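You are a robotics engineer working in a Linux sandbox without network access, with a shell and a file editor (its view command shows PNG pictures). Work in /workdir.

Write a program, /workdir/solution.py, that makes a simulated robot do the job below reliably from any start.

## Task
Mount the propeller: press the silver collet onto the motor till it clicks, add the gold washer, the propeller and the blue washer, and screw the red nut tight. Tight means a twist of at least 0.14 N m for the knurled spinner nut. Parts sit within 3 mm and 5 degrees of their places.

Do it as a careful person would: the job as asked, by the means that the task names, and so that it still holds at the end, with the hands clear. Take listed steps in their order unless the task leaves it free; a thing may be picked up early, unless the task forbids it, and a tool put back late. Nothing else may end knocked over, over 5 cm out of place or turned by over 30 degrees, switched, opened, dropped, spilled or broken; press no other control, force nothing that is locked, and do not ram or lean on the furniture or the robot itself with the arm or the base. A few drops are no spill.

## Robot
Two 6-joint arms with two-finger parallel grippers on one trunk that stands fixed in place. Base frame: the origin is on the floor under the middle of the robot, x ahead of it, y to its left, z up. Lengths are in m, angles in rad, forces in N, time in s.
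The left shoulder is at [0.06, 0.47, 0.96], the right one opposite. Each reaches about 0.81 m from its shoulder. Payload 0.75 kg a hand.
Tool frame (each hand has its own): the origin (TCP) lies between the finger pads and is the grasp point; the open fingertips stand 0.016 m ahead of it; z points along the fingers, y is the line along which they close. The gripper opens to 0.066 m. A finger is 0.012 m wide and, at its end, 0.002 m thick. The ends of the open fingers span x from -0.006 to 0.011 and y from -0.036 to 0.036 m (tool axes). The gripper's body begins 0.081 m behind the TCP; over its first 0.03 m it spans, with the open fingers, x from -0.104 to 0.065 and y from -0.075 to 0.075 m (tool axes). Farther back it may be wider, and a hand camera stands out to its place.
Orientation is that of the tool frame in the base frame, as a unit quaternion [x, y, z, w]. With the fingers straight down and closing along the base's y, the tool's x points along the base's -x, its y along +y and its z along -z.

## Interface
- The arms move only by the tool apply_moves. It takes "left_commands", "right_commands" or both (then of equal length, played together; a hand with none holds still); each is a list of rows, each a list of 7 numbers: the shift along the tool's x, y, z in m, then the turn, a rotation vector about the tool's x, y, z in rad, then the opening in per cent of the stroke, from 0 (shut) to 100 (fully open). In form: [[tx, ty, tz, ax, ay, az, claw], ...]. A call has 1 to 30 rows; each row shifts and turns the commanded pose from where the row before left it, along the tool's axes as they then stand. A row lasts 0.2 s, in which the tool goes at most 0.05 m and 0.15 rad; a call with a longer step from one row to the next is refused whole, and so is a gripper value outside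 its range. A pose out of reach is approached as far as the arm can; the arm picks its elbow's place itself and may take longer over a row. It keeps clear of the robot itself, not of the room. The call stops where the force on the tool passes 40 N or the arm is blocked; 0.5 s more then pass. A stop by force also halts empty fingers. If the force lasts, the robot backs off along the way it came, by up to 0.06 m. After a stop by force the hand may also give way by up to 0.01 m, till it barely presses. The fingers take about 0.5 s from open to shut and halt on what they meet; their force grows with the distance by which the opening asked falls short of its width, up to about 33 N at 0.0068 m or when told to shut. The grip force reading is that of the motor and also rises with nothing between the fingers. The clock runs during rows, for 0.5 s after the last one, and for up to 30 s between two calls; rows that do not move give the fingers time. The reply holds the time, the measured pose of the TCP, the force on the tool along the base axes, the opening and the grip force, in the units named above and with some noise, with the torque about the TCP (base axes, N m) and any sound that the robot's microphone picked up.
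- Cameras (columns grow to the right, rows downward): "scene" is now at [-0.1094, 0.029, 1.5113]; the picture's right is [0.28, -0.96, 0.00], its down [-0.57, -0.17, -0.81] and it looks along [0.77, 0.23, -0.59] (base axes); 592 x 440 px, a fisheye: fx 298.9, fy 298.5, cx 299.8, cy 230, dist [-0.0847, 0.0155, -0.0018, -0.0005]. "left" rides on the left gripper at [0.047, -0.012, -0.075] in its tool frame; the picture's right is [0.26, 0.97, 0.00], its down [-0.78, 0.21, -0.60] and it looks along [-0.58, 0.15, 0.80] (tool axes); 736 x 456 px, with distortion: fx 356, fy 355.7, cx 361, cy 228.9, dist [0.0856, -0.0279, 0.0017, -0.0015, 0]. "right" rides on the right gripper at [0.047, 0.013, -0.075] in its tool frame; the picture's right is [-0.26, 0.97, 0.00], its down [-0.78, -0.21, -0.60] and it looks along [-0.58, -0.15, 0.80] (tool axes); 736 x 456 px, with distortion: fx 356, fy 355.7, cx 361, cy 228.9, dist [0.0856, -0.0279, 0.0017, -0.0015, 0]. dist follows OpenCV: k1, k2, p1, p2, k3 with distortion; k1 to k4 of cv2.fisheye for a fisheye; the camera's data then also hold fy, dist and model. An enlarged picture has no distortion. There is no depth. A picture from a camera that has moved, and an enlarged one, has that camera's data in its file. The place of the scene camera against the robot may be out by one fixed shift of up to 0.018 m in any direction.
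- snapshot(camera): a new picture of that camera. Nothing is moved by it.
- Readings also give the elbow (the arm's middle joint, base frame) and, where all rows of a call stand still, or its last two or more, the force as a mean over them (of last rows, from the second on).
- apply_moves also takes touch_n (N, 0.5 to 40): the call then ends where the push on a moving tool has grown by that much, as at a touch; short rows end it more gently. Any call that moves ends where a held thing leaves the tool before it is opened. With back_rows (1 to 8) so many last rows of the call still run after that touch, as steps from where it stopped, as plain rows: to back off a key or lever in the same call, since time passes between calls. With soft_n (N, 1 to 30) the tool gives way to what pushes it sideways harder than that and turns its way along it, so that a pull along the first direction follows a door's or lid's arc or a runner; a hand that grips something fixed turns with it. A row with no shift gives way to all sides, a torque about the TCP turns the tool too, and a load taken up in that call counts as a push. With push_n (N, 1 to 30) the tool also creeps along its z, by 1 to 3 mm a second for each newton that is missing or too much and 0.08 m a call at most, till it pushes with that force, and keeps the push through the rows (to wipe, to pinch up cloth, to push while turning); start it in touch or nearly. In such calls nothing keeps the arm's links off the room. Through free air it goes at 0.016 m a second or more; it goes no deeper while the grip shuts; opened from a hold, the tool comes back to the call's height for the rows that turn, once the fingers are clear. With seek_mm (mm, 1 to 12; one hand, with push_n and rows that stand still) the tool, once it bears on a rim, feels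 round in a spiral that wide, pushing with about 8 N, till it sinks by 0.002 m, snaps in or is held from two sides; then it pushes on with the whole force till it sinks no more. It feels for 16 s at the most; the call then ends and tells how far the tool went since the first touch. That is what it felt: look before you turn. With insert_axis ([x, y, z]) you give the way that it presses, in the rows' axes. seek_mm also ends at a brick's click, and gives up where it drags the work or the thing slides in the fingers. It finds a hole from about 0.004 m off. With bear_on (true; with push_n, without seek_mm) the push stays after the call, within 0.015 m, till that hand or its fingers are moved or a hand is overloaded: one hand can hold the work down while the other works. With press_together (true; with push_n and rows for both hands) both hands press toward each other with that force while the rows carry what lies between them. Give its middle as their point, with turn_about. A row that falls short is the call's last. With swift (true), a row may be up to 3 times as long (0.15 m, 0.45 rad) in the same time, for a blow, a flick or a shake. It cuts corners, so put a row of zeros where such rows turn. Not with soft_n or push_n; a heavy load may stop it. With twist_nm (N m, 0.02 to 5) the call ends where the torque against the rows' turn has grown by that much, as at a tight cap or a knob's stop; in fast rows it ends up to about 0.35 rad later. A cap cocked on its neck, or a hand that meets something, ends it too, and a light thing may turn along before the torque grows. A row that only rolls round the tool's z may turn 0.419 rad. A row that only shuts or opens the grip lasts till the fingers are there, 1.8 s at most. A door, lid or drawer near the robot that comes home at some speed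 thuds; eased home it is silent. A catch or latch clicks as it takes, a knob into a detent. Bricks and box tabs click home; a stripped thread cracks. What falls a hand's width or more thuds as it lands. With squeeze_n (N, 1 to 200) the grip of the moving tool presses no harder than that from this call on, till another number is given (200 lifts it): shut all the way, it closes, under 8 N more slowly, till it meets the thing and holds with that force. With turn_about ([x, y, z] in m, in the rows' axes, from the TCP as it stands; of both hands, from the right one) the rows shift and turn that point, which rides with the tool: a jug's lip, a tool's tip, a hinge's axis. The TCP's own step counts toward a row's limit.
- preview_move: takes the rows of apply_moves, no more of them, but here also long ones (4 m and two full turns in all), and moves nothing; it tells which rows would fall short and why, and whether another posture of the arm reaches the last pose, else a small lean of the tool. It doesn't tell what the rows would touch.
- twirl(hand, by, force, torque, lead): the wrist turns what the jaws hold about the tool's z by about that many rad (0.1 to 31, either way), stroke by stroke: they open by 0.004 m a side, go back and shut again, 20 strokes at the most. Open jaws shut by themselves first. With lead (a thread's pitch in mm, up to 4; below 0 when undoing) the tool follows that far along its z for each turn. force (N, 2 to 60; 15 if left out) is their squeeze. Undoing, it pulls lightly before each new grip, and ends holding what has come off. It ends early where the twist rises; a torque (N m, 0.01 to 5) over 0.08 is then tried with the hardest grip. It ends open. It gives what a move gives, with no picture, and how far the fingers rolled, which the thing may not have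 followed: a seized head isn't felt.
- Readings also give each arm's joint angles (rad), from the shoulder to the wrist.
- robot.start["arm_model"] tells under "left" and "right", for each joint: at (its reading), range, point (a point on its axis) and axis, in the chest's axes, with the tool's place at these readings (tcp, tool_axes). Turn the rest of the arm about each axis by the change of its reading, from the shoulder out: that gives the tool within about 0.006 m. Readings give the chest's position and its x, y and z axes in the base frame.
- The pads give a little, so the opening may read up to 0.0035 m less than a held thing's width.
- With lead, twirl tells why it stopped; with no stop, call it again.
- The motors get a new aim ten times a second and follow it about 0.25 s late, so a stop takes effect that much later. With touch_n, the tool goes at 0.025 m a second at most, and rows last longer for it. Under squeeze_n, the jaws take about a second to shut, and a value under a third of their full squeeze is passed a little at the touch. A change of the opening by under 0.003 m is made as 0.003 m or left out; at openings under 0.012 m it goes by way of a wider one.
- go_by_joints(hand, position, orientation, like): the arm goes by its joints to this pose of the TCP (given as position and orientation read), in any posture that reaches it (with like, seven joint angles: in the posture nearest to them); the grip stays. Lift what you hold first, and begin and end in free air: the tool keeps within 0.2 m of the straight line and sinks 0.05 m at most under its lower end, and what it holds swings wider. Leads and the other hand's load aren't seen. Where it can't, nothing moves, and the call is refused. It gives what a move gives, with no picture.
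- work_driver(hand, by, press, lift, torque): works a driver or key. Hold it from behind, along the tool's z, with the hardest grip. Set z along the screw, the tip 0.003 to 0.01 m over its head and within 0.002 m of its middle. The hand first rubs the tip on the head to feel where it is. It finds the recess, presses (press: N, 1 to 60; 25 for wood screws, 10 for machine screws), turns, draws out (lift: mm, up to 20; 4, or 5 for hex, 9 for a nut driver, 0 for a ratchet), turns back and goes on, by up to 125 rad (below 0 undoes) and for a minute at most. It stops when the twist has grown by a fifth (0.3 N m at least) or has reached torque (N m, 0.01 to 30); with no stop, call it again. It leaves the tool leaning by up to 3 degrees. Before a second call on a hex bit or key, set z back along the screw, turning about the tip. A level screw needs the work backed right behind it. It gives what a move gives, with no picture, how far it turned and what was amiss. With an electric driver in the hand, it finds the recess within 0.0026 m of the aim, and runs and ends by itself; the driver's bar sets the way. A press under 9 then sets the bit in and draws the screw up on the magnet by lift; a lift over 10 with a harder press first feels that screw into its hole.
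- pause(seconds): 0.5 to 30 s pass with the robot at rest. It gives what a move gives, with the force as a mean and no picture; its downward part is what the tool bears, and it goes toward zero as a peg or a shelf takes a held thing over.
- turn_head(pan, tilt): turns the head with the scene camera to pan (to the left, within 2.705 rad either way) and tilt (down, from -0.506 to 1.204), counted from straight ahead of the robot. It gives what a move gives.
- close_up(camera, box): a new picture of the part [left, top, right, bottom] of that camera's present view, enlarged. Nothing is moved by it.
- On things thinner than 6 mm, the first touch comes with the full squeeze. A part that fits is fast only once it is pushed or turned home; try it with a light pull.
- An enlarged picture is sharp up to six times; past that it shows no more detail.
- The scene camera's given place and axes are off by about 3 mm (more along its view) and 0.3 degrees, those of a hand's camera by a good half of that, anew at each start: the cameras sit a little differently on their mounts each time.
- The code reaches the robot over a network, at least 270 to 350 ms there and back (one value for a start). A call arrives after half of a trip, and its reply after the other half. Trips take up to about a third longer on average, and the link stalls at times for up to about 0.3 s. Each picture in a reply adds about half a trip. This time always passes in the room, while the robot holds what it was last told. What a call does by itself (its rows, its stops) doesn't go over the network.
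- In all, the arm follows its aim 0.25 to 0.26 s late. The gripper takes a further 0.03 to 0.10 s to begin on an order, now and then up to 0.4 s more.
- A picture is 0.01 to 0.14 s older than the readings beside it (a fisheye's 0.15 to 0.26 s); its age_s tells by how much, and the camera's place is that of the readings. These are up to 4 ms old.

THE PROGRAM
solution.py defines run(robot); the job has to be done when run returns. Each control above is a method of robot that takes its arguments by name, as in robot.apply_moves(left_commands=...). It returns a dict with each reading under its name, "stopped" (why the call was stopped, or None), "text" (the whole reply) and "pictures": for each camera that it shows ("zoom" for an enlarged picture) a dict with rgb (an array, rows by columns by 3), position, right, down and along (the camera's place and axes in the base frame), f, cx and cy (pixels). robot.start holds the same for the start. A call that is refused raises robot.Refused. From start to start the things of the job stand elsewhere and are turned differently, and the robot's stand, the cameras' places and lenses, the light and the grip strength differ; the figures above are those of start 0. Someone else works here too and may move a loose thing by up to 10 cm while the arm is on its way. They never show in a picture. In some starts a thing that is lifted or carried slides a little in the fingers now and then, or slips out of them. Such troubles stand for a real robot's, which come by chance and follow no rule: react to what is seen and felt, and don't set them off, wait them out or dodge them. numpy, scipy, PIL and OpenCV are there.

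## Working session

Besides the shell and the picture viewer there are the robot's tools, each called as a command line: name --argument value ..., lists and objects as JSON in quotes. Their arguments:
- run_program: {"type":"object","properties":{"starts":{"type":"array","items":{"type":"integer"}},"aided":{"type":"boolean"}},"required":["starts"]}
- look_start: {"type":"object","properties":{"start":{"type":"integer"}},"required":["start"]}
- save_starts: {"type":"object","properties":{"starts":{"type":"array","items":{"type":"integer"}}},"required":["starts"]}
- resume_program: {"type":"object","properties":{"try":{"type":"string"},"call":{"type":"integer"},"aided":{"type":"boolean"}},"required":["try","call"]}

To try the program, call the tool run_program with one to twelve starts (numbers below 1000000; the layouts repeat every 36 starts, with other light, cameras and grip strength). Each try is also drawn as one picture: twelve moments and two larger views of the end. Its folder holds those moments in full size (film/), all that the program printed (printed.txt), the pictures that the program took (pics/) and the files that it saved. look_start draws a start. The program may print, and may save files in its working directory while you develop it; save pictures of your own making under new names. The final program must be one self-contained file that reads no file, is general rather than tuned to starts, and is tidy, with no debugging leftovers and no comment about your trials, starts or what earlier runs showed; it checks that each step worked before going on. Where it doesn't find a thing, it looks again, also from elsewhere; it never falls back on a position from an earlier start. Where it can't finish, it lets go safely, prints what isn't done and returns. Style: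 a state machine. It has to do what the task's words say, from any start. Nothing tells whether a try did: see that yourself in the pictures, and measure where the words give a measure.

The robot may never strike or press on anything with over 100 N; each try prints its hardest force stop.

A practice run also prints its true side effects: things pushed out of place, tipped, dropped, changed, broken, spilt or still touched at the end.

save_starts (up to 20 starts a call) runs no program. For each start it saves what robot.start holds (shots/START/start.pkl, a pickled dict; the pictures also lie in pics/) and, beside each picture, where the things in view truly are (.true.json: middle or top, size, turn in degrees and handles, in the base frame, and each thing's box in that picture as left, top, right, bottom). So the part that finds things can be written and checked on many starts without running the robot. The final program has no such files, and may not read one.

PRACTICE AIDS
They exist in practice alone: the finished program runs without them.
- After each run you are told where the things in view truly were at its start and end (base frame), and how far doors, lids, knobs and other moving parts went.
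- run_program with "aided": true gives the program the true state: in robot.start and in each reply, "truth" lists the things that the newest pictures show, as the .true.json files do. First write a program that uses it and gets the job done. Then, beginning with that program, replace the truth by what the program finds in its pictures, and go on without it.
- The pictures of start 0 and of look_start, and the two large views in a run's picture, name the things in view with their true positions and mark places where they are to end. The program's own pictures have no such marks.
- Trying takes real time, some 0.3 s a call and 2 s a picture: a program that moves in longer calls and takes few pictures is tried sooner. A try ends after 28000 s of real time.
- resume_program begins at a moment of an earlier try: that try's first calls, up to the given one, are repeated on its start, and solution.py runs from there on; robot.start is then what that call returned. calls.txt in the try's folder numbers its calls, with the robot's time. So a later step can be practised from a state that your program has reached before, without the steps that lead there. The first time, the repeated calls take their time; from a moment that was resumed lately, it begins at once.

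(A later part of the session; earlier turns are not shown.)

```bash
cd /workdir && cat src/00_head.py src/55_arm.py
```

```text
"""Mount a propeller: collet, gold washer, propeller, blue washer and spinner nut.

The head camera maps the bench.  The grain of the bench top in that map tells where a hand
camera truly is, which calibrates the soft arms.  Parts are located by fitting their outlines
to the pictures, on the bench, in the fingers and on the motor.  A state machine takes each
part through finding, picking, aligning, seating and checking, and then screws the nut tight.

Lengths are in metres and angles in radians; poses are 4 x 4 matrices in the base frame.
"""
import collections
import enum
import itertools
from dataclasses import dataclass

import cv2
import numpy as np
from scipy.optimize import least_squares
from scipy.spatial.distance import cdist
from scipy.spatial.transform import Rotation

MM = 0.001
DEG = np.pi / 180
UP = np.array([0.0, 0.0, 1.0])
BENCH_Z = 0.86


# ---------------------------------------------------------------- moving an arm

FULL_OPENING = 66 * MM
# How far each joint yields to one newton metre.
GIVE = np.array([0.2, 0.19, 0.2, 0.65, 0.6, 2.0]) * DEG


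def softness(angles):
    """Each joint's sag under gravity and its play from friction, at (a stack of) joint angles."""
    load = 0.72 * np.sin(angles[..., 1:2]) + 0.44 * np.sin(angles[..., 1:2] + angles[..., 2:3]) + 0.03
    sag = np.array([0, 0, -0.45, 0, 0, 0]) + load * np.array([0, -1.25, 0, 0, 0, 0])
    play = np.array([0.12, 0.15, 0.35, 0.1, 0.2, 0.08]) + np.abs(load) * np.array([0, 0.6, 0, 0, 0, 0])
    return sag * DEG, play * DEG


class Interrupted(Exception):
    """A move did not get to its end."""


class Arm:
    """One arm: its readings, the joint angles that it is commanded to, and its moves.

    A soft joint rests short of its command by its sag under gravity, and by its play against
    the way it came.  Moves add both to the command.
    """

    def __init__(self, robot, side):
        self.robot, self.side = robot, side
        start = robot.start
        self.outward = 1 if side == "left" else -1
        self.shoulder = np.array(start["chest position"]) + (0.06, 0.47 * self.outward, 0.0)
        mount = inverse(self.read_pose(start)) @ View.of(start["pictures"][side]).pose
        self.model = ArmModel(self.shoulder, mount)
        self.heard = ""
        self.note(start)
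        self.aim, self.opening = None, FULL_OPENING
        self.home = solve(self.shoulder, frame((0.25, 0.58 * self.outward, 1.12)) @ spin(1, np.pi))

    def read_pose(self, reply):
        return frame(reply[self.side + "_position"],
                     Rotation.from_quat(reply[self.side + "_orientation"]).as_matrix())

    def note(self, reply):
        self.reply = reply
        self.angles = solve(self.shoulder, self.read_pose(reply))
        self.width = reply[self.side + "_gripper_width"]
        self.heard += str(reply.get("heard", ""))

    @property
    def pose(self):
        return self.model.tool(self.angles)

    @property
    def parked(self):
        return np.abs(self.angles - self.home).max() < 0.1

    @property
    def bears(self):
        """Whether the hand presses down on something."""
        return self.reply[self.side + "_ft_force"][2] > 9

    def raised(self, angles, height):
        """The same posture with the whole arm swung up at the shoulder, by so much at the hand."""
        reach = norm((forward(self.shoulder, angles)[:3, 3] - self.shoulder)[:2])
        return angles - height / reach * np.eye(6)[1]

    def send(self, steps, **options):
        rows = np.c_[steps, np.full(len(steps), 100 * self.opening / FULL_OPENING)]
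        self.note(self.robot.apply_moves(**{self.side + "_commands": rows.tolist()}, **options))
        return self.reply["stopped"]

    def regain(self):
        """Set the commanded pose outright, where it is in doubt."""
        if self.aim is None:
            aim = self.angles + softness(self.angles)[0]
            pose = forward(self.shoulder, aim)
            quaternion = Rotation.from_matrix(pose[:3, :3]).as_quat()
            self.note(self.robot.go_by_joints(
                hand=self.side, position=pose[:3, 3].tolist(), orientation=quaternion.tolist(),
                like=list(self.reply[self.side + "_joint angles"])))
            self.aim = aim

    def command(self, aims, **options):
        """Command the joints through these angles; tells why it stopped, if so."""
        aims = np.vstack([np.linspace(start, end, self.rows_for(start, end, 1.0) + 1)[1:]
                          for start, end in zip([self.aim, *aims], aims)])
        for first in range(0, len(aims), 30):
            chunk = np.vstack([self.aim, aims[first:first + 30]])
            poses = forward(self.shoulder, chunk)
            steps = inverse(poses[:-1]) @ poses[1:]
            stopped = self.send(np.c_[steps[:, :3, 3], rotvec(steps[:, :3, :3])], **options)
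            self.aim = None if stopped else chunk[-1]
            if stopped:
                return stopped
        return None

    def aims_for(self, path, afresh, dwell=1):
        """The commands that take the joints through the angles of the path.

        Unless it starts afresh, a joint that goes on the way it came keeps the lead that it has.
        """
        if self.model.room(path).min() < min(self.model.room(self.angles), 0) - 0.12:
            raise Interrupted("the pose is out of reach")
        self.regain()
        path = np.vstack([self.angles, path])
        steps = np.diff(path, axis=0)
        way = np.sign(steps) * (np.abs(steps).sum(0) > 0.03 * DEG)
        way = np.vstack([way[:1], way])
        sag, play = softness(path)
        most = play[0] + 0.6 * DEG
        lead = np.clip(self.aim - self.angles - sag[0], -most, most) * (not afresh)
        aims = path + sag + np.where((way == 0) | (way * lead > play), lead, way * play)
        return np.vstack([aims, *[aims[-1]] * dwell])

    def follow(self, path, afresh=False, dwell=1):
        stopped = self.command(self.aims_for(path, afresh, dwell))
        if stopped:
            raise Interrupted(stopped)

    def rows_for(self, start, end, speed):
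        """How many rows a move in joint space needs at this share of the top speed."""
        poses = forward(self.shoulder, np.linspace(start, end, 13))
        steps = inverse(poses[:-1]) @ poses[1:]
        need = max(norm(steps[:, :3, 3]).max() / 0.045, norm(rotvec(steps[:, :3, :3])).max() / 0.14)
        return max(1, int(np.ceil(12 * need / speed)))

    def travel(self, waypoints, speed=0.55):
        """Go through the waypoints, straight in joint space."""
        path = []
        for start, end in zip([self.angles, *waypoints], waypoints):
            count = self.rows_for(start, end, speed) + 1
            t = np.arange(1, count + 1) / count
            share = t - 0.4 * np.sin(2 * np.pi * t) / (2 * np.pi)
            path.extend(start + share[:, None] * (end - start))
        self.follow(np.array(path), afresh=True)
        if np.abs(self.angles - path[-1]).max() > 5 * DEG:
            self.aim = None
            raise Interrupted("the arm fell short")

    def glide(self, target, step=6 * MM, afresh=False):
        """Go along the straight line to the target pose."""
        start = self.pose
        change = difference(target, start)
        count = max(1, int(np.ceil(max(norm(change[:3]) / step, norm(change[3:]) / 0.05))))
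        poses = np.array([nudged(start, change * k / count) for k in range(1, count + 1)])
        self.follow(self.model.angles(poses), afresh)

    def settle(self, target, sideways, upward, tries=5):
        """Creep up to the target pose in small corrections, but no lower than the hand can go."""
        for _ in range(tries):
            pose = self.pose
            error = difference(target, pose)
            level = abs(error[2]) < upward or self.bears
            if level and norm(error[:2]) < sideways and norm(error[3:]) < 1.5 * DEG:
                break
            error[2] *= not level
            moved = self.model.tool(self.angles + 1e-4 * np.eye(6))
            weights = 1 / np.r_[0.2 * MM, 0.2 * MM, 0.8 * MM, [0.5 * DEG] * 3]
            rows = np.array([difference(p, pose) for p in moved]).T / 1e-4 * weights[:, None]
            ease = np.array([0.5, 0.01 if level else 0.5, 0.5, 0.3, 0.3, 0.5]) * DEG
            step = np.linalg.solve(rows.T @ rows + np.diag(ease ** -2), rows.T @ (error * weights))
            self.follow(self.angles + 0.8 * step[None], dwell=0)
        if self.bears:
            self.push(0, self.pose[:3, 3])

    def seek(self):
        """Go down and feel round, till what the hand holds has slipped on and sinks no more."""
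        self.regain()
        lower = self.model.angles(shifted(self.pose, -10 * MM * UP))
        step = inverse(forward(self.shoulder, self.angles)) @ forward(self.shoulder, lower)
        self.aim = None
        self.send(np.zeros((2, 6)), push_n=6, seek_mm=6, insert_axis=unit(step[:3, 3]).tolist())

    def push(self, force, point):
        """Bear straight up (below zero: down) at the point, by the joints' springs alone."""
        self.regain()
        moved = self.model.tool(self.angles + 1e-4 * np.eye(6)) @ inverse(self.pose)
        torques = force * (moved[:, 2] @ np.r_[point, 1] - point[2]) / 1e-4
        sag, play = softness(self.angles)
        aim = self.angles + sag + GIVE * torques + play * np.tanh(torques / 0.3)
        return self.command(np.linspace(self.aim, aim, 5)[[1, 2, 3, 4, 4]])

    def grip(self, opening, squeeze=200):
        self.opening = opening
        if self.send(np.zeros((1, 6)), squeeze_n=squeeze):
            self.aim = None

    def withdraw(self, opening):
        """Open the fingers so far, and draw them up and away."""
        self.grip(opening)
        self.travel([self.raised(self.angles, 55 * MM)], speed=0.25)
```

```bash
cd /workdir && cat src/80_job.py
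```

```text
# ---------------------------------------------------------------- the job

ORDER = (COLLET, GOLD, PROPELLER, BLUE, NUT)
BOSS_TOP, SHAFT_TIP = 102 * MM, 118 * MM
STUD_TIP = BOSS_TOP + COLLET.height
SEATS = dict(zip(ORDER, BOSS_TOP + np.array([0, 5, 18, 30, 35]) * MM))
TIPS = {shape: SHAFT_TIP if shape is COLLET else STUD_TIP for shape in ORDER}
HOVER = 22 * MM
# Tool poses for calibrating the left arm (x, y, z, lean, roll); mirrored for the right one.
CALIBRATION = ((0.33, 0.30, 1.07, 0.0, -0.5), (0.36, 0.08, 1.06, 0.3, 0.6),
               (0.43, -0.02, 1.07, 0.55, -0.9), (0.47, 0.22, 1.05, 0.5, -2.0))
# Where, from the motor, the hand cameras look for a part that the head camera does not show.
SWEEP_SPOTS = ((0.09, 0.0), (-0.06, -0.08), (-0.06, 0.08), (0.0, -0.18), (0.0, 0.2),
               (-0.05, -0.34), (-0.05, 0.34), (0.12, -0.2), (0.12, 0.2))
MOST_VISITS = 15


class State(enum.Enum):
    CALIBRATE = enum.auto()
    SURVEY = enum.auto()
    INSPECT = enum.auto()
    SWEEP = enum.auto()
    CHOOSE = enum.auto()
    SWING = enum.auto()
    PICK = enum.auto()
    SET_DOWN = enum.auto()
    ALIGN = enum.auto()
    SEAT = enum.auto()
    PRESS = enum.auto()
    ENGAGE = enum.auto()
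    RELEASE = enum.auto()
    CHECK = enum.auto()
    REACH = enum.auto()
    SCREW = enum.auto()
    TIGHTEN = enum.auto()
    RECOVER = enum.auto()
    GIVE_UP = enum.auto()
    DONE = enum.auto()


class Job:
    """The state machine.  Each state is a method that returns the next state."""

    def __init__(self, robot):
        self.robot = robot
        self.arms = [Arm(robot, side) for side in ("left", "right")]
        self.eyes = Eyes(robot)
        self.motor = self.block = None
        # By part: its pose on the bench, the poses at which it may lie, its pose on the motor.
        self.loose, self.leads, self.mounted = {}, collections.defaultdict(list), {}
        # The part in work; `grasp` is the tool's pose in its frame for as long as it is carried.
        self.part = self.planner = self.plan = self.grasp = None
        self.failures, self.misses = [], 0
        self.clicked = self.tight = False
        self.wrench = self.nut = None
        self.visits = collections.Counter()

    def run(self, state=State.CALIBRATE):
        while state is not State.DONE:
            self.visits[state, len(self.mounted)] += 1
            if self.tries(state) > MOST_VISITS:
                state = State.GIVE_UP
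            state = self.step(state)

    def step(self, state):
        try:
            return getattr(self, state.name.lower())()
        except (Interrupted, self.robot.Refused) as trouble:
            print(f"{state.name} was interrupted: {trouble}")
            return State.DONE if state is State.GIVE_UP else State.RECOVER

    def tries(self, state):
        return self.visits[state, len(self.mounted)]

    # ---- shared helpers

    @property
    def wanted(self):
        return [shape for shape in ORDER if shape not in self.mounted]

    @property
    def stack(self):
        return [(MOTOR, self.motor), *self.mounted.items()]

    def room(self, without=None):
        guessed = [(shape, leads[0][0]) for shape, leads in self.leads.items() if leads]
        things = [*self.mounted.items(), *self.loose.items(), *guessed]
        if self.nut is not None:
            things.append((NUT, self.nut))
        return Room(self.motor, self.block, [t for t in things if t[0] is not without])

    def on_motor(self, height):
        return shifted(self.motor, height * UP)

    def go(self, arm, angles):
        """Take the arm to these joint angles, once the other one is out of the way."""
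        self.park(*(other for other in self.arms if other is not arm))
        load = None if self.grasp is None else apply(inverse(self.grasp), bulk(self.part))[::3]
        arm.travel(self.room().route(arm, angles, load))

    def park(self, *arms):
        for arm in arms:
            if not arm.parked:
                arm.travel([arm.home] if self.motor is None else self.room().route(arm, arm.home))

    # ---- finding things

    def calibrate(self):
        """Find out where the cameras and the hands truly are, and where the motor stands."""
        self.park(*self.arms)
        self.eyes.survey()
        bench, shots = self.eyes.map, []
        for arm in self.arms:
            for x, y, z, lean, roll in CALIBRATION:
                position = np.array([x, y * arm.outward, z])
                heading = np.arctan2(*(position - arm.shoulder)[1::-1])
                roll = roll * arm.outward + 0.4 * np.sin(2 * (self.tries(State.CALIBRATE) - 1))
                arm.travel([solve(arm.shoulder, frame(position) @ spin(2, heading)
                                  @ spin(1, np.pi - lean) @ spin(2, roll))])
                view = self.eyes.snapshot(arm.side)
                angles = solve(arm.shoulder, view.pose @ inverse(arm.model.mount))
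                matches = bench.place(view, True)
                if matches:
                    shots.append((arm.model, angles, view.pose, matches[0], rays_to(bench.camera, matches[1])))
            self.park(arm)
        if any(sum(shot[0] is arm.model for shot in shots) < 2 for arm in self.arms):
            return State.CALIBRATE
        correction, poses = calibrate(bench.camera, [arm.model for arm in self.arms], shots)
        self.eyes.correct_head(correction)
        for (model, angles, *_), pose in zip(shots, poses):
            model.sightings.append((angles, pose))
        bench = self.eyes.map
        spots = grid(np.arange(0.26, 0.62, 2 * MM), np.arange(-0.32, 0.45, 2 * MM))
        fits = [fit(bench.tiles, MOTOR, pose, leeway((2, 2, 0.01), 0))
                for pose in search(bench.top, MOTOR, spots, 2)]
        fits = [found for found in fits if found.convincing]
        if not fits:
            return State.CALIBRATE
        self.motor = max(fits, key=lambda found: found.score).pose
        return self.take_stock()

    def survey(self):
        self.park(*self.arms)
        self.eyes.survey()
        return self.take_stock()

    def take_stock(self):
        """Keep the parts that the new map shows unmoved, and search it for the others."""
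        if PROPELLER in self.mounted:
            hub = self.mounted[PROPELLER]
            self.mounted[PROPELLER] = with_blades(self.eyes.from_head(hub[:3, 3]), hub)
        bench = self.eyes.map
        spots = self.motor[:2, 3] + grid(np.arange(-0.2, 0.15, 2 * MM), np.arange(-0.42, 0.42, 2 * MM))
        for shape in self.wanted:
            pose = self.loose.pop(shape, None)
            if pose is not None and fit(bench.tiles, shape, pose, leeway(0.7, 1.5), self.stack).convincing:
                self.loose[shape] = pose
            else:
                self.leads[shape] = self.leads_in(bench.top, bench.tiles, shape, spots)
        return State.INSPECT

    def leads_in(self, top, views, shape, spots):
        """Poses at which the part may lie, the likeliest first, each with a view that shows it."""
        spots = spots[norm(spots - self.motor[:2, 3]) > 26 * MM]
        leads = []
        for pose in search(top, shape, spots, 12 if shape is COLLET else 3):
            found = fit(views, shape, pose, leeway((2, 2, 0.01), (4, 4, 5)), self.stack)
            alone = look_up(top, top.colour("wood"), halo(top, shape, found.pose)).mean()
            failed = sum(norm(tool[:3, 3] - found.pose[:3, 3]) < 25 * MM for tool in self.failures)
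            view = min(views, key=lambda v: v.off_centre(pose[:3, 3]))
            leads.append((found.score * (0.5 + alone ** 2) * 0.7 ** failed, found.pose, view))
        leads.sort(key=lambda lead: -lead[0])
        return [(pose, view) for promise, pose, view in leads[:7] if promise > 0.15 * leads[0][0]]

    def look_at(self, point, seen_from, without=None):
        """Bring a hand camera to see the point from another side; gives that arm, or None."""
        arm, angles = viewpoint(self.arms, self.room(without), point, seen_from)
        if arm:
            arm.opening = FULL_OPENING
            self.go(arm, angles)
        return arm

    def identify(self, shape):
        """Look closely at each lead, until one of them is surely the part; gives the best fit."""
        best = Fit(np.eye(4))
        while self.leads[shape] and best.score < 0.14:
            pose, view = self.leads[shape].pop(0)
            middle = apply(pose, shape.middle)
            arm = self.look_at(middle, view.eye, shape)
            if arm:
                views = [view, self.eyes.from_hand(arm, middle, 0.14)]
                found = triangulate(views, shape, pose, self.motor, self.stack)
                best = max(best, found, key=lambda f: f.score)
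        return best

    def inspect(self):
        for shape in self.wanted:
            found = self.identify(shape)
            if found.score > 0.09:
                self.loose[shape], self.leads[shape] = levelled(found.pose), []
                if shape is BLUE and found.pose[2, 3] > BENCH_Z + 14 * MM:
                    self.block = find_block(self.eyes.map.top, found.pose)
        if self.wanted[0] in self.loose:
            self.misses = 0
            return State.CHOOSE
        self.misses += 1
        return State.CHECK if self.misses % 5 == 1 else State.SWEEP

    def sweep(self):
        """Search one more stretch of the bench with a hand camera."""
        shape = self.wanted[0]
        offset = SWEEP_SPOTS[(self.tries(State.SWEEP) - 1) % len(SWEEP_SPOTS)]
        point = self.motor[:3, 3] + (*offset, 0)
        arm = self.look_at(point, self.eyes.wide.eye)
        if arm:
            top = self.eyes.around_hand(arm).from_above(point[:2] - 0.2, (500, 500), 0.8 * MM)
            spots = point[:2] + grid(span(0.13, 2 * MM), span(0.13, 2 * MM))
            self.leads[shape] = self.leads_in(top, [top], shape, spots)[:2]
        return State.INSPECT

    # ---- moving a part

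    def nut_in_the_way(self):
        """Whether the nut lies on the propeller, or where the mounted blades will cover it."""
        if NUT not in self.loose:
            return False
        nut = apply(self.loose[NUT], NUT.skin[0])
        return (cdist(nut, apply(self.loose[PROPELLER], bulk(PROPELLER))).min() < 6 * MM
                or norm(nut.mean(0) - self.motor[:3, 3]) < 0.1)

    def plan_for(self, shape, aside=False):
        """Plan to mount the part, or just to lay it aside; tells whether there is a way."""
        self.part, pose = shape, self.loose[shape]
        self.planner = Planner(self.arms, shape, self.on_motor(SEATS[shape]), TIPS[shape] + HOVER - SEATS[shape],
                               self.room(shape), self.eyes.wide.eye, self.failures)
        self.plan = Plan(np.inf) if aside else self.planner.direct(pose)
        if self.plan.cost > RELAY_COST:
            relayed = self.planner.by_relay(pose, free_rests(self.eyes.map.top, self.planner.room, shape))
            self.plan = min(self.plan, relayed, key=lambda plan: plan.cost)
        return self.plan.arm is not None

    def choose(self):
        shape = self.wanted[0]
        if shape is PROPELLER and self.nut_in_the_way() and self.plan_for(NUT, aside=True):
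            return State.PICK
        self.plan_for(shape)
        if self.plan.cost > SWING_COST and PROPELLER in self.mounted and self.tries(State.SWING) < 3:
            return State.SWING
        if self.plan.arm is not None:
            return State.PICK
        del self.loose[shape]
        return State.SURVEY

    def swing(self):
        """Push the mounted propeller round, if that opens a better way to the next part."""
        propeller, least, best = self.mounted[PROPELLER], self.plan.cost - 4, None
        for turn in np.array([-50, 50, -85, 85]) * DEG:
            self.mounted[PROPELLER] = propeller @ spin(2, turn)
            self.plan_for(self.part)
            arm, path = blade_push(self.arms, self.room(PROPELLER), propeller, turn)
            if arm and self.plan.cost < least:
                least, best = self.plan.cost, (arm, path)
        self.mounted[PROPELLER] = propeller
        if best is None:
            return State.CHOOSE
        arm, path = best
        arm.opening = 0
        self.go(arm, arm.raised(path[0], 50 * MM))
        arm.travel([path[0]], speed=0.2)
        arm.follow(path[1:])
        arm.withdraw(0)
        return State.SURVEY

    def pick(self):
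        arm, shape, pose = self.plan.arm, self.part, self.plan.origin
        middle, out = apply(pose, shape.middle), way_out(pose, self.planner.room)
        arm.opening = self.plan.grip.opening
        self.go(arm, arm.model.angles(shifted(pose @ self.plan.grasp, out)))
        view = self.eyes.from_hand(arm, middle, 0.09)
        if view.off_centre(middle) > 0.3:
            arm.glide(shifted(pose @ self.plan.grasp, 0.45 * out))
            view = self.eyes.from_hand(arm, middle, 0.09)
        found = fit([view], shape, pose, leeway((1.5, 1.5, 0.7), 1.5), self.stack)
        del self.loose[shape]
        target = found.pose @ self.plan.grasp
        self.failures.append(target)
        if not found.convincing:
            return State.SURVEY
        arm.glide(shifted(target, 0.35 * out))
        arm.settle(shifted(target, 0.35 * out), 1.5 * MM, 4 * MM)
        arm.glide(shifted(target, 1.0 * MM * UP), 4 * MM)
        arm.settle(target, 1.2 * MM, 1.6 * MM)
        arm.grip(0)
        if arm.width > self.plan.grip.width + 0.8 * MM:
            # The fingers have caught the wider step below their place.
            arm.grip(self.plan.grip.opening)
            arm.settle(shifted(target, 2.5 * MM * found.pose[:3, 2]), 1.0 * MM, 1.6 * MM)
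            arm.grip(0)
        if self.holding():
            arm.glide(shifted(arm.pose, out))
        if not self.holding():
            return State.RECOVER
        self.failures.pop()
        self.grasp = self.plan.grasp
        return State.ALIGN if self.plan.relay is None else State.SET_DOWN

    def holding(self):
        return self.plan.grip.fits(self.plan.arm.width)

    def held_pose(self):
        return self.plan.arm.pose @ inverse(self.grasp)

    def measure_grasp(self):
        """Look at the part in the fingers; tells whether it was seen there."""
        if not self.holding():
            raise Interrupted("the part has slipped out")
        arm, shape = self.plan.arm, self.part
        views = [self.eyes.from_hand(arm, apply(self.held_pose(), shape.middle), 0.09),
                 self.eyes.from_head(apply(self.held_pose(), shape.middle), arm)]
        found = in_fingers(views, shape, self.held_pose(), arm.pose, self.stack)
        if found.support > 0.1:
            self.grasp = inverse(found.pose) @ arm.pose
        return found.support > 0.1

    def set_down(self):
        """Lay the part on the bench: where it was planned, or on any free spot, or where it was."""
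        plan, arm = self.plan, self.plan.arm
        choices = ([] if plan.relay is None else [plan.relay],
                   free_rests(self.eyes.map.top, self.planner.room, self.part))
        rest = plan.origin
        for rests in choices:
            landing = self.planner.landing(plan, self.grasp, rests)
            if landing is not None:
                rest = landing
                break
        self.go(arm, arm.model.angles(shifted(rest @ self.grasp, LIFT * UP)))
        self.measure_grasp()
        arm.glide(shifted(rest @ self.grasp, 8 * MM * UP))
        arm.glide(shifted(rest @ self.grasp, -1.5 * MM * UP), 2 * MM)
        arm.push(-3, self.held_pose()[:3, 3])
        self.grasp = None
        arm.withdraw(plan.grip.opening)
        return State.SURVEY

    # ---- putting it on the motor

    def tool_for(self, height):
        """The tool's pose that holds the part upright on the motor's axis at this height."""
        heading = self.held_pose()[:3, 0]
        return self.on_motor(height) @ spin(2, np.arctan2(heading[1], heading[0])) @ self.grasp

    def height(self):
        return self.held_pose()[2, 3] - BENCH_Z

    def align(self):
        """Bring the part over the motor, from the side that suits, and see how it is held."""
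        arm, grip, room, before = self.plan.arm, self.plan.grip, self.room(), self.grasp
        costs = self.planner.mounting(arm, self.grasp)
        if self.part is PROPELLER:
            for pose in self.loose.values():
                gaps = [norm((apply(self.motor @ turn, BLADES) - pose[:3, 3])[:, :2]).min() for turn in AROUND]
                costs = costs + np.maximum(3 - np.array(gaps) / 0.04, 0) ** 2
        tools = self.planner.seat @ AROUND @ self.grasp
        _, index = cheapest(costs, lambda k: tightness(10 * MM + room.clearance(
            arm, arm.model.angles(tools[k][None]), grip.width, grip.opening)[0]))
        if index is None:
            return State.SET_DOWN
        self.go(arm, arm.model.angles(shifted(tools[index], self.planner.rise * UP)))
        if not self.measure_grasp():
            return State.SET_DOWN
        swing = angle_between(before[2, :3], self.grasp[2, :3])
        return State.ALIGN if swing > 8 * DEG else State.SEAT

    def is_on(self):
        """Whether the held part is on the motor's axis, and down over its tip."""
        pose = self.held_pose()
        return (self.height() < TIPS[self.part] - 2 * MM and norm((pose - self.motor)[:2, 3]) < 4.5 * MM
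                and angle_between(pose[:3, 2], UP) < 22 * DEG)

    def seat(self):
        """Feel the part onto the shaft or the stud, and down as far as it goes."""
        arm, shape, tip = self.plan.arm, self.part, TIPS[self.part]
        arm.heard = ""
        arm.glide(self.tool_for(tip + 8 * MM), 4 * MM)
        arm.settle(self.tool_for(tip + 7 * MM), 1.1 * MM, 5 * MM)
        arm.seek()
        if not self.is_on():
            return self.lift_off()
        if shape is NUT:
            return State.ENGAGE
        # A ring that tips over in the fingers also lets the hand sink, so it has to be seen.
        if shape is not COLLET and not ((self.measure_grasp() or self.tries(State.SEAT) > 2) and self.is_on()):
            return self.lift_off()
        for _ in range(2):
            if self.height() > SEATS[shape] + 5 * MM and self.holding():
                arm.glide(self.tool_for(self.height()), afresh=True)
                arm.seek()
        return State.PRESS if shape is COLLET else State.RELEASE

    def lift_off(self):
        """Draw the part up from the motor, to try once more."""
        arm = self.plan.arm
        arm.glide(shifted(arm.pose, (TIPS[self.part] + 12 * MM - self.height()) * UP), 4 * MM, afresh=True)
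        return State.SET_DOWN if self.tries(State.SEAT) % 4 == 0 else State.ALIGN

    def is_fast(self):
        """Whether the held part stays where it is under a light pull."""
        arm, before = self.plan.arm, self.held_pose()[:3, 3]
        arm.push(6, before)
        fast = self.held_pose()[2, 3] - before[2] < 2.5 * MM
        arm.push(0, before)
        return fast

    def press(self):
        """Press the collet down, harder and harder, until it clicks."""
        arm = self.plan.arm
        arm.glide(self.tool_for(self.height() - MM), afresh=True)
        for force in (8, 13, 17, 21, 25, 29, 33):
            if "snap" in arm.heard or arm.push(-force, self.held_pose()[:3, 3]):
                break
        arm.push(0, self.held_pose()[:3, 3])
        self.clicked = "snap" in arm.heard or "click" in arm.heard or self.is_fast()
        return State.RELEASE if self.clicked else self.lift_off()

    def engage(self):
        """Turn the nut, lightly pressed on, as far as this grasp allows, so that its thread takes."""
        arm, grip = self.plan.arm, self.plan.grip
        axis = frame(self.held_pose()[:3, 3])
        turns = axis @ spin(2, -np.arange(0, 100, 4) * DEG) @ inverse(axis)
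        upright = shifted(self.tool_for(self.height() - 3 * MM), (axis - self.motor)[:3, 3] * (1, 1, 0))
        path = arm.model.angles(turns @ upright)
        easy = arm.model.room(path) > min(arm.model.room(path[0]), 0.02)
        easy &= self.room().clearance(arm, path, grip.width, grip.opening) > 0
        easy[1:] &= np.abs(np.diff(path, axis=0)).max(1) < 15 * DEG
        easy[0] = True
        arm.command(arm.aims_for(path[np.cumprod(easy) > 0], True))
        return State.RELEASE

    def release(self):
        self.plan.arm.regain()
        self.grasp = None
        self.plan.arm.withdraw(self.plan.grip.opening)
        return State.CHECK

    def seat_of(self, shape):
        """Where the part belongs, given how high the one below it was seen to sit."""
        below = ORDER[ORDER.index(shape) - 1]
        lift = self.mounted[below][2, 3] - BENCH_Z - SEATS[below] if below in self.mounted else 0
        return self.on_motor(SEATS[shape] + lift)

    def check(self):
        """See whether the next part sits on the motor: from the head and, in doubt, from a hand."""
        shape = self.wanted[0]
        seat, rise = self.seat_of(shape), TIPS[shape] - SEATS[shape]
        middle = apply(seat, shape.middle)
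        self.park(*self.arms)
        views = [self.eyes.from_head(middle)]
        found = on_axis(views, shape, seat, rise, self.stack)
        if not found.convincing and self.tries(State.CHECK) % 2 == 0:
            arm = self.look_at(middle, views[0].eye)
            views = [self.eyes.from_hand(arm, middle)] if arm else views
            found = on_axis(views, shape, seat, rise, self.stack)
        self.nut = None
        if not found.convincing:
            return State.SURVEY
        self.loose.pop(shape, None)
        self.leads[shape] = []
        seated = (found.pose[2, 3] - seat[2, 3] < (3.5 if shape is NUT else 2.5) * MM
                  and angle_between(found.pose[:3, 2], UP) < 5 * DEG)
        if shape is NUT and not (seated and self.tight):
            self.nut, self.tight = self.on_motor(found.pose[2, 3] - BENCH_Z), False
            return State.REACH
        if not seated or not self.clicked:
            self.loose[shape] = found.pose
            return State.CHOOSE
        self.mounted[shape] = found.pose
        self.failures.clear()
        print(f"The {shape.name} is mounted.")
        if self.wanted:
            return State.SURVEY
        self.park(*self.arms)
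        return State.DONE

    # ---- screwing the nut down

    def reach(self):
        """Choose how to turn the nut, and put the open fingers round it."""
        swept = [(PROPELLER, self.mounted[PROPELLER] @ turn) for turn in AROUND[:18:2]]
        self.wrench = Wrench.best(self.arms, Room(self.motor, None, swept), self.seat_of(NUT))
        if self.wrench is None:
            return State.GIVE_UP
        arm, angles = self.wrench.arm, self.wrench.angles(self.nut, 0.0)
        arm.opening = Wrench.OPENING + 9 * MM
        self.go(arm, arm.raised(angles, 60 * MM))
        arm.travel([angles], speed=0.2)
        arm.settle(self.nut @ self.wrench.grasp, 2 * MM, 2.5 * MM)
        return State.SCREW if self.measure_nut() else State.RECOVER

    def measure_nut(self):
        """Look at the nut between the open fingers; tells whether it was seen there."""
        arm, middle = self.wrench.arm, apply(self.nut, NUT.middle)
        views = [self.eyes.from_hand(arm, middle, 0.09), self.eyes.from_head(middle, arm)]
        found = on_axis(views, NUT, self.seat_of(NUT), STUD_TIP - SEATS[NUT], self.stack)
        if found.convincing:
            self.nut = self.on_motor(found.pose[2, 3] - BENCH_Z)
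        return found.convincing

    def thread_left(self):
        return self.nut[2, 3] - self.seat_of(NUT)[2, 3]

    def screw(self):
        """Run the nut down in whole strokes with a light grip, until it is near its seat."""
        wrench = self.wrench
        advance = PITCH * wrench.sweep / (2 * np.pi)
        strokes = int(min(self.thread_left() - 2.6 * MM, 3 * PITCH) / advance)
        if strokes < 1:
            return State.TIGHTEN
        for _ in range(strokes):
            wrench.take(10)
            wrench.move(self.nut, wrench.sweep)
            self.nut = shifted(self.nut, -advance * UP)
            wrench.back(self.nut)
        return State.SCREW if self.measure_nut() else State.RECOVER

    def tighten(self):
        """Turn on in pieces until the nut holds back; then grip anew and measure the twist."""
        wrench, held_back, proofs = self.wrench, False, 0
        coarse_steps = np.linspace(0, wrench.sweep, int(wrench.sweep / (27 * DEG)) + 2)[1:]
        wrench.tare(self.nut)
        for _ in range(int((self.thread_left() / PITCH + 1) * 2 * np.pi / wrench.sweep) + 4):
            proving, proofs = held_back, proofs + held_back
            wanted = FULL_TWIST if proving and proofs < 3 and self.tries(State.TIGHTEN) == 1 else FAIR_TWIST
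            twist, held_back = wrench.wring(self.nut, FINE_STEPS if proving else coarse_steps, wanted)
            if proving and twist > wanted:
                print(f"The nut withstands a twist of {twist:.2f} N m.")
                self.tight = True
                wrench.arm.withdraw(Wrench.OPENING + 9 * MM)
                return State.CHECK
            lowered = min(PITCH * wrench.done / (2 * np.pi), max(self.thread_left(), 0))
            self.nut = shifted(self.nut, -lowered * UP)
            wrench.back(self.nut)
        return State.SCREW if self.measure_nut() else State.RECOVER

    # ---- when something goes wrong

    def recover(self):
        """Go on with the part if it is still in the fingers; else get clear and look again."""
        if self.grasp is not None:
            arm = self.plan.arm
            arm.grip(0)
            on_shaft = norm((self.held_pose() - self.motor)[:2, 3]) < 3 * MM and self.height() < TIPS[self.part]
            if self.holding() and not on_shaft:
                arm.travel([arm.raised(arm.angles, 25 * MM)], speed=0.25)
                mounts = self.plan.relay is None and self.tries(State.RECOVER) % 3 > 0
                return State.ALIGN if mounts else State.SET_DOWN
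            self.grasp = None
        for arm in self.arms:
            if not arm.parked:
                arm.withdraw(min(max(arm.opening, arm.width + 12 * MM), FULL_OPENING))
        return State.CALIBRATE if self.motor is None else State.CHECK

    def give_up(self):
        print("Not mounted:", ", ".join(shape.name for shape in self.wanted))
        if self.grasp is not None and self.holding():
            self.set_down()
        self.grasp = None
        self.recover()
        self.park(*self.arms)
        return State.DONE


def run(robot):
    Job(robot).run()
```

```bash
cd /workdir && cat src/70_plan.py src/35_parts.py src/25_hand.py
```

```text
# ---------------------------------------------------------------- planning grasps

AROUND = spin(2, np.arange(0, 360, 10) * DEG)
LIFT = 40 * MM
RELAY_COST, SWING_COST = 6.0, 12.0
BETWEEN_ARMS = np.array([0.36, 0.0])
# The poses in which a part is set down.
LAID = {COLLET: RESTING[COLLET][::2], GOLD: RESTING[GOLD][::2], PROPELLER: RESTING[PROPELLER][::10],
        BLUE: RESTING[BLUE], NUT: [np.eye(4), *lying(NUT, 104, 14 * MM, range(0, 360, 24))]}


@dataclass(frozen=True)
class Grip:
    """The fingers pinch a part at this height on its axis, leaning from that axis by `lean`.
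    They stay back from their usual depth by `shallow`, or go deeper if that is below zero."""

    height: float
    lean: float
    width: float
    cost: float
    shallow: float = 0.0

    @property
    def opening(self):
        return self.width + 12 * MM

    @property
    def mounts(self):
        return abs(self.lean) < 57 * DEG

    @property
    def pose(self):
        """The tool's pose in the part's frame."""
        return frame(self.height * UP) @ spin(1, np.pi - self.lean) @ frame(-PINCH - self.shallow * UP)

    def fits(self, width):
        """Whether fingers that have shut to this width may be holding the part."""
        return 0.5 * self.width < width < self.width + 6 * MM


def grips(leans, *stations):
    """Grips at each of the leans (degrees), for stations of height, width (mm), cost and shallow."""
    return [Grip(height * MM, lean * DEG, width * MM, cost, sum(shallow) * MM)
            for height, width, cost, *shallow in stations for lean in leans]


STEEP = range(-55, 56, 5)
SIDELONG = [side * lean for side in (-1, 1) for lean in range(60, 141, 10)]
GRIPS = {
    COLLET: grips(STEEP, (15, 12, 0), (15, 12, 2, 2), (26, 7.7, 3, 1.5)) + grips(
        SIDELONG, (16, 12, 0), (16, 12, 1.5, 2), (2.5, 17, 1.5), (26, 7.7, 1, 1.5), (37, 7.7, 2, 2.2)),
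    GOLD: grips(STEEP, (8.5, 28, 0), (12, 28, 1)) + grips(SIDELONG, (6.5, 28, 0, -3)),
    PROPELLER: grips(STEEP, (9, 22, 0)),
    BLUE: grips(STEEP, (4, 24, 0), (7, 24, 2)),
    NUT: (grips(STEEP, (8.5, 30, 0, -3.5), (8.5, 30, 0.4), (12, 30, 1))
          + grips(SIDELONG, (7.5, 30, 0, -4), (8, 30, 0.6))),
}


@dataclass
class Plan:
    """How a part that rests at `origin` is grasped, and where it is set down first, if at all."""

    cost: float
    arm: Arm = None
    grip: Grip = None
    grasp: np.ndarray = None
    origin: np.ndarray = None
    relay: np.ndarray = None


def strain(arm, tools):
    """The cost of coming near the joints' limits at these poses; infinite beyond them."""
    room = arm.model.room(arm.model.angles(tools))
    return np.where(room > -0.05, 1.5 * np.maximum(1 - room / 0.3, 0) ** 2 + 12 * (room < 0), np.inf)


def tightness(gap):
    """The cost of passing something so closely."""
    return np.where(gap > -3 * MM, np.maximum(2 - gap / (3 * MM), 0) ** 2 + 10 * (gap < 0.5 * MM), np.inf)


def cheapest(costs, surcharge, limit=2000):
    """The least of cost plus surcharge, and its index; surcharges are worked out only as needed."""
    best, choice = np.inf, None
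    for flat in np.argsort(costs, axis=None)[:limit]:
        index = np.unravel_index(flat, costs.shape)
        if costs[index] >= best:
            break
        total = costs[index] + surcharge(*index)
        if total < best:
            best, choice = total, index
    return best, choice


def levelled(pose):
    """The same pose of a turned part, with its y axis level if it lies on its side."""
    if not lies_down(pose):
        return pose
    y = unit(np.cross(UP, pose[:3, 2]))
    return frame(pose[:3, 3], np.array([np.cross(y, pose[:3, 2]), y, pose[:3, 2]]).T)


def way_out(pose, room):
    """The shift that lifts a part clear: upward, and away from the motor if that is near."""
    away = (pose[:3, 3] - room.motor) * (1, 1, 0)
    return LIFT * unit(UP + 0.5 * unit(away) * (15 * MM < norm(away) < 65 * MM))


class Planner:
    """Chooses how one part gets from where it lies to its seat on the motor.

    It shuns tool poses like those at which a pick has failed.
    """

    def __init__(self, arms, shape, seat, rise, room, head, failures):
        self.arms, self.shape, self.room, self.head = arms, shape, room, head
        self.seat, self.rise, self.failures = seat, rise, failures
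        self.grips = GRIPS[shape]
        self.openings = np.array([grip.opening for grip in self.grips])
        self.own_costs = np.array([grip.cost for grip in self.grips])
        self.mount_costs = np.array([[self.mounting(arm, grip.pose).min() if grip.mounts else np.inf
                                      for grip in self.grips] for arm in arms])

    def mounting(self, arm, grasp):
        """The cost of seating the part with this grasp, for each way round the motor."""
        tools = self.seat @ AROUND @ grasp
        cost = (strain(arm, tools) + strain(arm, shifted(tools, self.rise * UP))) / 2
        if self.shape is NUT:
            onward = [np.roll(cost, k) for k in range(1, 10)]
            cost = np.mean(onward[:3], 0) / 2 + np.minimum(onward, 3).mean(0) / 2 + cost / 2
        sight = self.seat[:3, 3] + FAR_SIGHT_LINE[:, 0] * unit(self.head - self.seat[:3, 3])
        hidden = body_gap(in_frames(tools, sight)).min(-1) < 8 * MM
        slant = angle_between((grasp @ arm.model.mount)[:3, 2], -UP)
        return cost + (slant / (60 * DEG)) ** 2 * (0.5 + hidden) + 0.3 * hidden

    def grasps(self, pose):
        """The tool's poses in the part's frame, by grip and by turn about the part's axis."""
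        if self.shape is PROPELLER or lies_down(pose):
            offsets = np.array([0, -10, 10, -22, 22, -35, 35] * 2)
            turns, costs = spin(2, (offsets + np.repeat([0, 180], 7)) * DEG), (offsets / 25) ** 2
        else:
            turns, costs = AROUND, np.zeros(len(AROUND))
        return turns @ np.array([grip.pose for grip in self.grips])[:, None], costs

    def holding(self, pose):
        """The cost of holding the part where it rests, by arm, grip and turn, were nothing near."""
        grasps, costs = self.grasps(pose)
        tools = pose @ grasps
        lifted = shifted(tools, way_out(pose, self.room))
        low = np.array([self.room.above_bench(t, opening) for t, opening in zip(tools, self.openings)])
        costs = costs + tightness(low) + self.own_costs[:, None]
        for failed in self.failures:
            offset = inverse(failed) @ tools
            similar = np.trace(offset[..., :3, :3], axis1=-2, axis2=-1) > 1 + 2 * np.cos(20 * DEG)
            costs = costs + 2 * (similar & (norm(offset[..., :3, 3]) < 15 * MM))
        return np.array([costs + (strain(arm, tools) + strain(arm, lifted)) / 2 for arm in self.arms])

    def crowding(self, pose, arm, grip, grasp):
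        """What things nearby add to that cost."""
        tool = pose @ grasp
        tools = shifted(tool, np.outer([0, 0.3, 1], way_out(pose, self.room)))
        gap = self.room.clearance(arm, arm.model.angles(tools), grip.width, grip.opening).min()
        return tightness(gap) - tightness(self.room.above_bench(tool, grip.opening))

    def pick(self, pose, onward):
        """The best grasp of the resting part, given the cost of going on with each arm and grip."""
        grasps = self.grasps(pose)[0]
        cost, index = cheapest(self.holding(pose) + onward[..., None], lambda a, g, t: self.crowding(
            pose, self.arms[a], self.grips[g], grasps[g, t]))
        if index is None:
            return Plan(np.inf)
        return Plan(cost, self.arms[index[0]], self.grips[index[1]], grasps[index[1:]], pose)

    def direct(self, pose):
        poses = [pose]
        if self.shape is GOLD and lies_down(pose):
            poses.append(pose @ frame(GOLD.height * UP) @ spin(1, np.pi))
        return min((self.pick(p, self.mount_costs) for p in poses), key=lambda plan: plan.cost)

    def haul(self, start, end):
        """The cost of carrying the part between two resting poses: far, or high over the motor."""
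        way = np.linspace(start[:2, 3], end[:2, 3], 20)
        passing = norm(way - self.room.motor[:2]).min() < min(0.1, norm(way[0] - self.room.motor[:2]) - 5 * MM)
        return 4 * norm(way[-1] - way[0]) + 1.5 * passing

    def by_relay(self, pose, rests):
        """A plan that first moves the part to one of the resting poses."""
        if not rests:
            return Plan(np.inf)
        holds = [self.holding(rest).min(-1) for rest in rests]
        onward = np.array([hold + (hold + self.mount_costs).min() + self.haul(pose, rest)
                           for hold, rest in zip(holds, rests)])
        plan = self.pick(pose, onward.min(0))
        if plan.arm is None:
            return plan
        a, g = self.arms.index(plan.arm), self.grips.index(plan.grip)
        only = np.full(self.mount_costs.shape, np.inf)
        only[a, g] = 0
        cost, index = cheapest(onward[:, a, g], lambda r: self.pick(rests[r], only).cost
                               + self.direct(rests[r]).cost + self.haul(pose, rests[r]) - onward[r, a, g], 40)
        if index is None:
            return Plan(np.inf)
        plan.cost += cost - onward[:, a, g].min()
        plan.relay = rests[index[0]]
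        return plan

    def landing(self, plan, grasp, rests):
        """The resting pose at which the part, as it is held, is best set down; or None."""
        if not rests:
            return None
        poses = np.array(rests)[:, None] @ AROUND[::18 if self.shape is PROPELLER else 1]
        tools = poses @ grasp
        low = self.room.above_bench(tools, plan.grip.opening) + 2 * MM
        costs = tightness(low) + strain(plan.arm, tools) + strain(plan.arm, shifted(tools, LIFT * UP))
        costs += np.array([[self.haul(plan.origin, rest)] for rest in rests])
        _, index = cheapest(costs, lambda r, t: tightness(5 * MM + self.room.clearance(
            plan.arm, plan.arm.model.angles(tools[r, t][None]), plan.grip.width, plan.grip.opening)[0]))
        return None if index is None else poses[index]


def free_rests(top, room, shape):
    """Poses in which the part could be set down on bare bench, well away from everything."""
    spots = room.motor[:2] + grid(np.arange(-0.11, 0.06, 0.02), np.arange(-0.34, 0.35, 0.02))
    spots = np.c_[spots, np.full(len(spots), BENCH_Z)]
    bare = cv2.blur((top.colour("wood") > 0.2).astype(np.float32), (7, 7)) > 0.3
    space = cv2.distanceTransform(bare.astype(np.uint8), cv2.DIST_L2, 3) * MM
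    gaps = np.minimum(look_up(top, space, spots)[0], cdist(spots[:, :2], room.points[::3, :2]).min(1))
    merit = np.minimum(gaps, 0.06) - 0.15 * norm(spots[:, :2] - BETWEEN_ARMS)
    merit[(norm(spots - room.motor) < 0.11) | (gaps < 0.03)] = -np.inf
    rests = []
    for _ in range(8):
        if merit.max() == -np.inf:
            break
        spot = spots[merit.argmax()]
        merit[norm(spots - spot) < 0.065] = -np.inf
        rests += [shifted(pose, spot) for pose in LAID[shape]
                  if look_up(top, space, apply(pose, bulk(shape)), spot[None]).min() > 8 * MM]
    return rests


def blade_push(arms, room, propeller, turn):
    """An arm, and the postures in which its shut fingertips push a blade round by this angle."""
    arcs = np.linspace(-0.55 * np.sign(turn), turn - 0.2 * np.sign(turn), 12) + np.array([[0], [np.pi]])
    tips = (propeller @ spin(2, arcs) @ frame((70 * MM, 0, -6 * MM)))[..., :3, 3]
    leans = np.arange(-40, 41, 10) * DEG
    hands = AROUND[::2, None] @ spin(1, np.pi - leans) @ frame(-FINGERTIPS.mean(0))
    tools = frame(tips)[:, None, None] @ hands[:, :, None]
    costs = np.array([strain(arm, tools).max(-1) for arm in arms]) + (leans / (30 * DEG)) ** 2
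    _, index = cheapest(costs, lambda a, *rest: tightness(
        room.clearance(arms[a], arms[a].model.angles(tools[rest]), 0, 0).min() - 10 * MM))
    if index is None:
        return None, None
    return arms[index[0]], arms[index[0]].model.angles(tools[index[1:]])


def viewpoint(arms, room, point, seen_from):
    """An arm and joint angles for a close look at the point, from another side than before."""
    leans = spin(1, np.pi - np.arange(-60, 21, 10) * DEG)
    tools, costs = [], []
    for arm in arms:
        ahead = apply(arm.model.mount, 0.19 * UP)
        tools.append(frame(point) @ AROUND[::2, None] @ leans @ frame(-ahead))
        towards = (tools[-1] @ arm.model.mount)[..., :3, 3] - point
        costs.append(strain(arm, tools[-1]) + (angle_between(towards, UP) / (35 * DEG)) ** 2
                     + np.maximum(2.5 - angle_between(towards, seen_from - point) / (20 * DEG), 0) ** 2
                     + 0.1 * np.abs(arm.model.angles(tools[-1]) - arm.angles).sum(-1) + 0.5 * arm.parked)

    def obstruction(a, *index):
        arm, tool = arms[a], tools[a][index]
        sight = np.linspace(point, apply(tool, arm.model.mount[:3, 3]), 25)[4:]
        gap = room.clearance(arm, arm.model.angles(tool[None]), 0, FULL_OPENING)[0]
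        return tightness(gap - 18 * MM) + max(3 - cdist(sight, room.points).min() / (7 * MM), 0) ** 2

    _, index = cheapest(np.array(costs), obstruction)
    if index is None:
        return None, None
    return arms[index[0]], arms[index[0]].model.angles(tools[index[0]][index[1:]])


def washer(name, colour, bore, radius, height, marks=None):
    corners = [(bore, 0), (radius, 0), (radius, height), (bore, height), (bore, 0)]
    return Shape(name, colour, [(*c, i < 4) for i, c in enumerate(corners)], marks)


COLLET = Shape("silver collet", "shiny", [
    (3.2, 14, 0), (3.2, 0, 1), (8.5, 0, 1), (8.5, 5, 1), (6, 5, 1), (6, 16, 1), (3.85, 18, 0),
    (3.85, 47, 0), (2.9, 48, 1), (0, 48, 0), (0, 14, 0)])
GOLD = washer("gold washer", "gold", 6.3, 14, 13)
PROPELLER = washer("propeller", "grey", 4.3, 11, 12, {
    "grey": [(x * s, y, 6) for s in (-1, 1) for x in range(25, 96, 10) for y in (-3, 3)],
    "orange": [(x * s, 0, 6) for s in (-1, 1) for x in (110, 114, 118, 122)]})
PEG_SEAT = 19 * MM
BLUE = washer("blue washer", "blue", 4.3, 12, 5)
NUT = Shape("red nut", "red", [
    (4, 14, 0), (4, 0, 1), (15, 0, 1), (15, 14, 1), (14.5, 18, 0), (13.2, 23, 0), (11, 28, 0),
    (8, 33, 0), (4.5, 37, 0), (2, 38.7, 0), (0, 39, 0), (0, 14, 0)])
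MOTOR = Shape("motor", "black", [
    (0, 62, 0), (21, 62, 1), (21, 91.3, 0), (20.5, 92, 1), (20.5, 94.3, 1), (9, 100.5, 0),
    (7, 100.5, 1), (7, 102, 1), (3, 102, 0), (3, 117, 1), (2, 118, 1), (0, 118, 0)], {
    "red": [(x, y, 99) for x in (-10, 10) for y in (-10, 10)] + [(-22, y, 58) for y in (-6, 0, 6)],
    "silver": [(x, y, 8) for x in (-35, -15, 5) for y in (-48, -36, 36, 48)]})


# ---------------------------------------------------------------- the shape of a hand

# The hand's body as boxes in the tool frame: the lowest and the highest corner of each.
BODY = np.array([
    [(-28, -48, -80), (28, 48, -40)], [(-39, -76, -104), (18, 76, -78)],
    [(18, -25, -112), (65, 25, -73)], [(-103, -22, -139), (-39, 22, -91)],
    [(-117, -22, -139), (-103, 22, -112)], [(-40, -45, -160), (40, 45, -104)],
    [(-35, -35, -235), (35, 35, -160)]], np.float32) * MM
BODY_CORNERS = np.vstack([grid(*box.T) for box in BODY])
FINGERTIPS = grid([0.5 * MM, 6.5 * MM], [-0.5, 0.5], [16 * MM])
PINCH = np.array([3.0, 0.0, 10.5]) * MM


def finger_gap(points, shut, opened):
    """Distance of points in the tool frame from the fingers, between these two openings."""
    x, y, back = points[..., 0], np.abs(points[..., 1]), 16 * MM - points[..., 2]
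    return np.max([-back, back - 60 * MM, 0.92 * (0.5 * MM - 0.41 * back - x),
                   x - 6.5 * MM - 0.22 * back, shut / 2 - 1.1 * MM + 0.1 * back - y,
                   0.92 * (y - opened / 2 - 1 * MM - 0.42 * back)], 0)


def body_gap(points):
    """Distance of points in the tool frame from the hand's body."""
    x, y, z = np.moveaxis(points, -1, 0)
    gap = np.inf
    for low, high in BODY:
        outside = [np.maximum(low[k] - c, c - high[k]) for k, c in enumerate((x, y, z))]
        gap = np.minimum(gap, np.maximum(np.maximum(outside[0], outside[1]), outside[2]))
    return gap


def in_frames(poses, points):
    """The points as seen from each of a stack of poses."""
    return np.float32(points - poses[..., None, :3, 3]) @ np.float32(poses[..., :3, :3])
```

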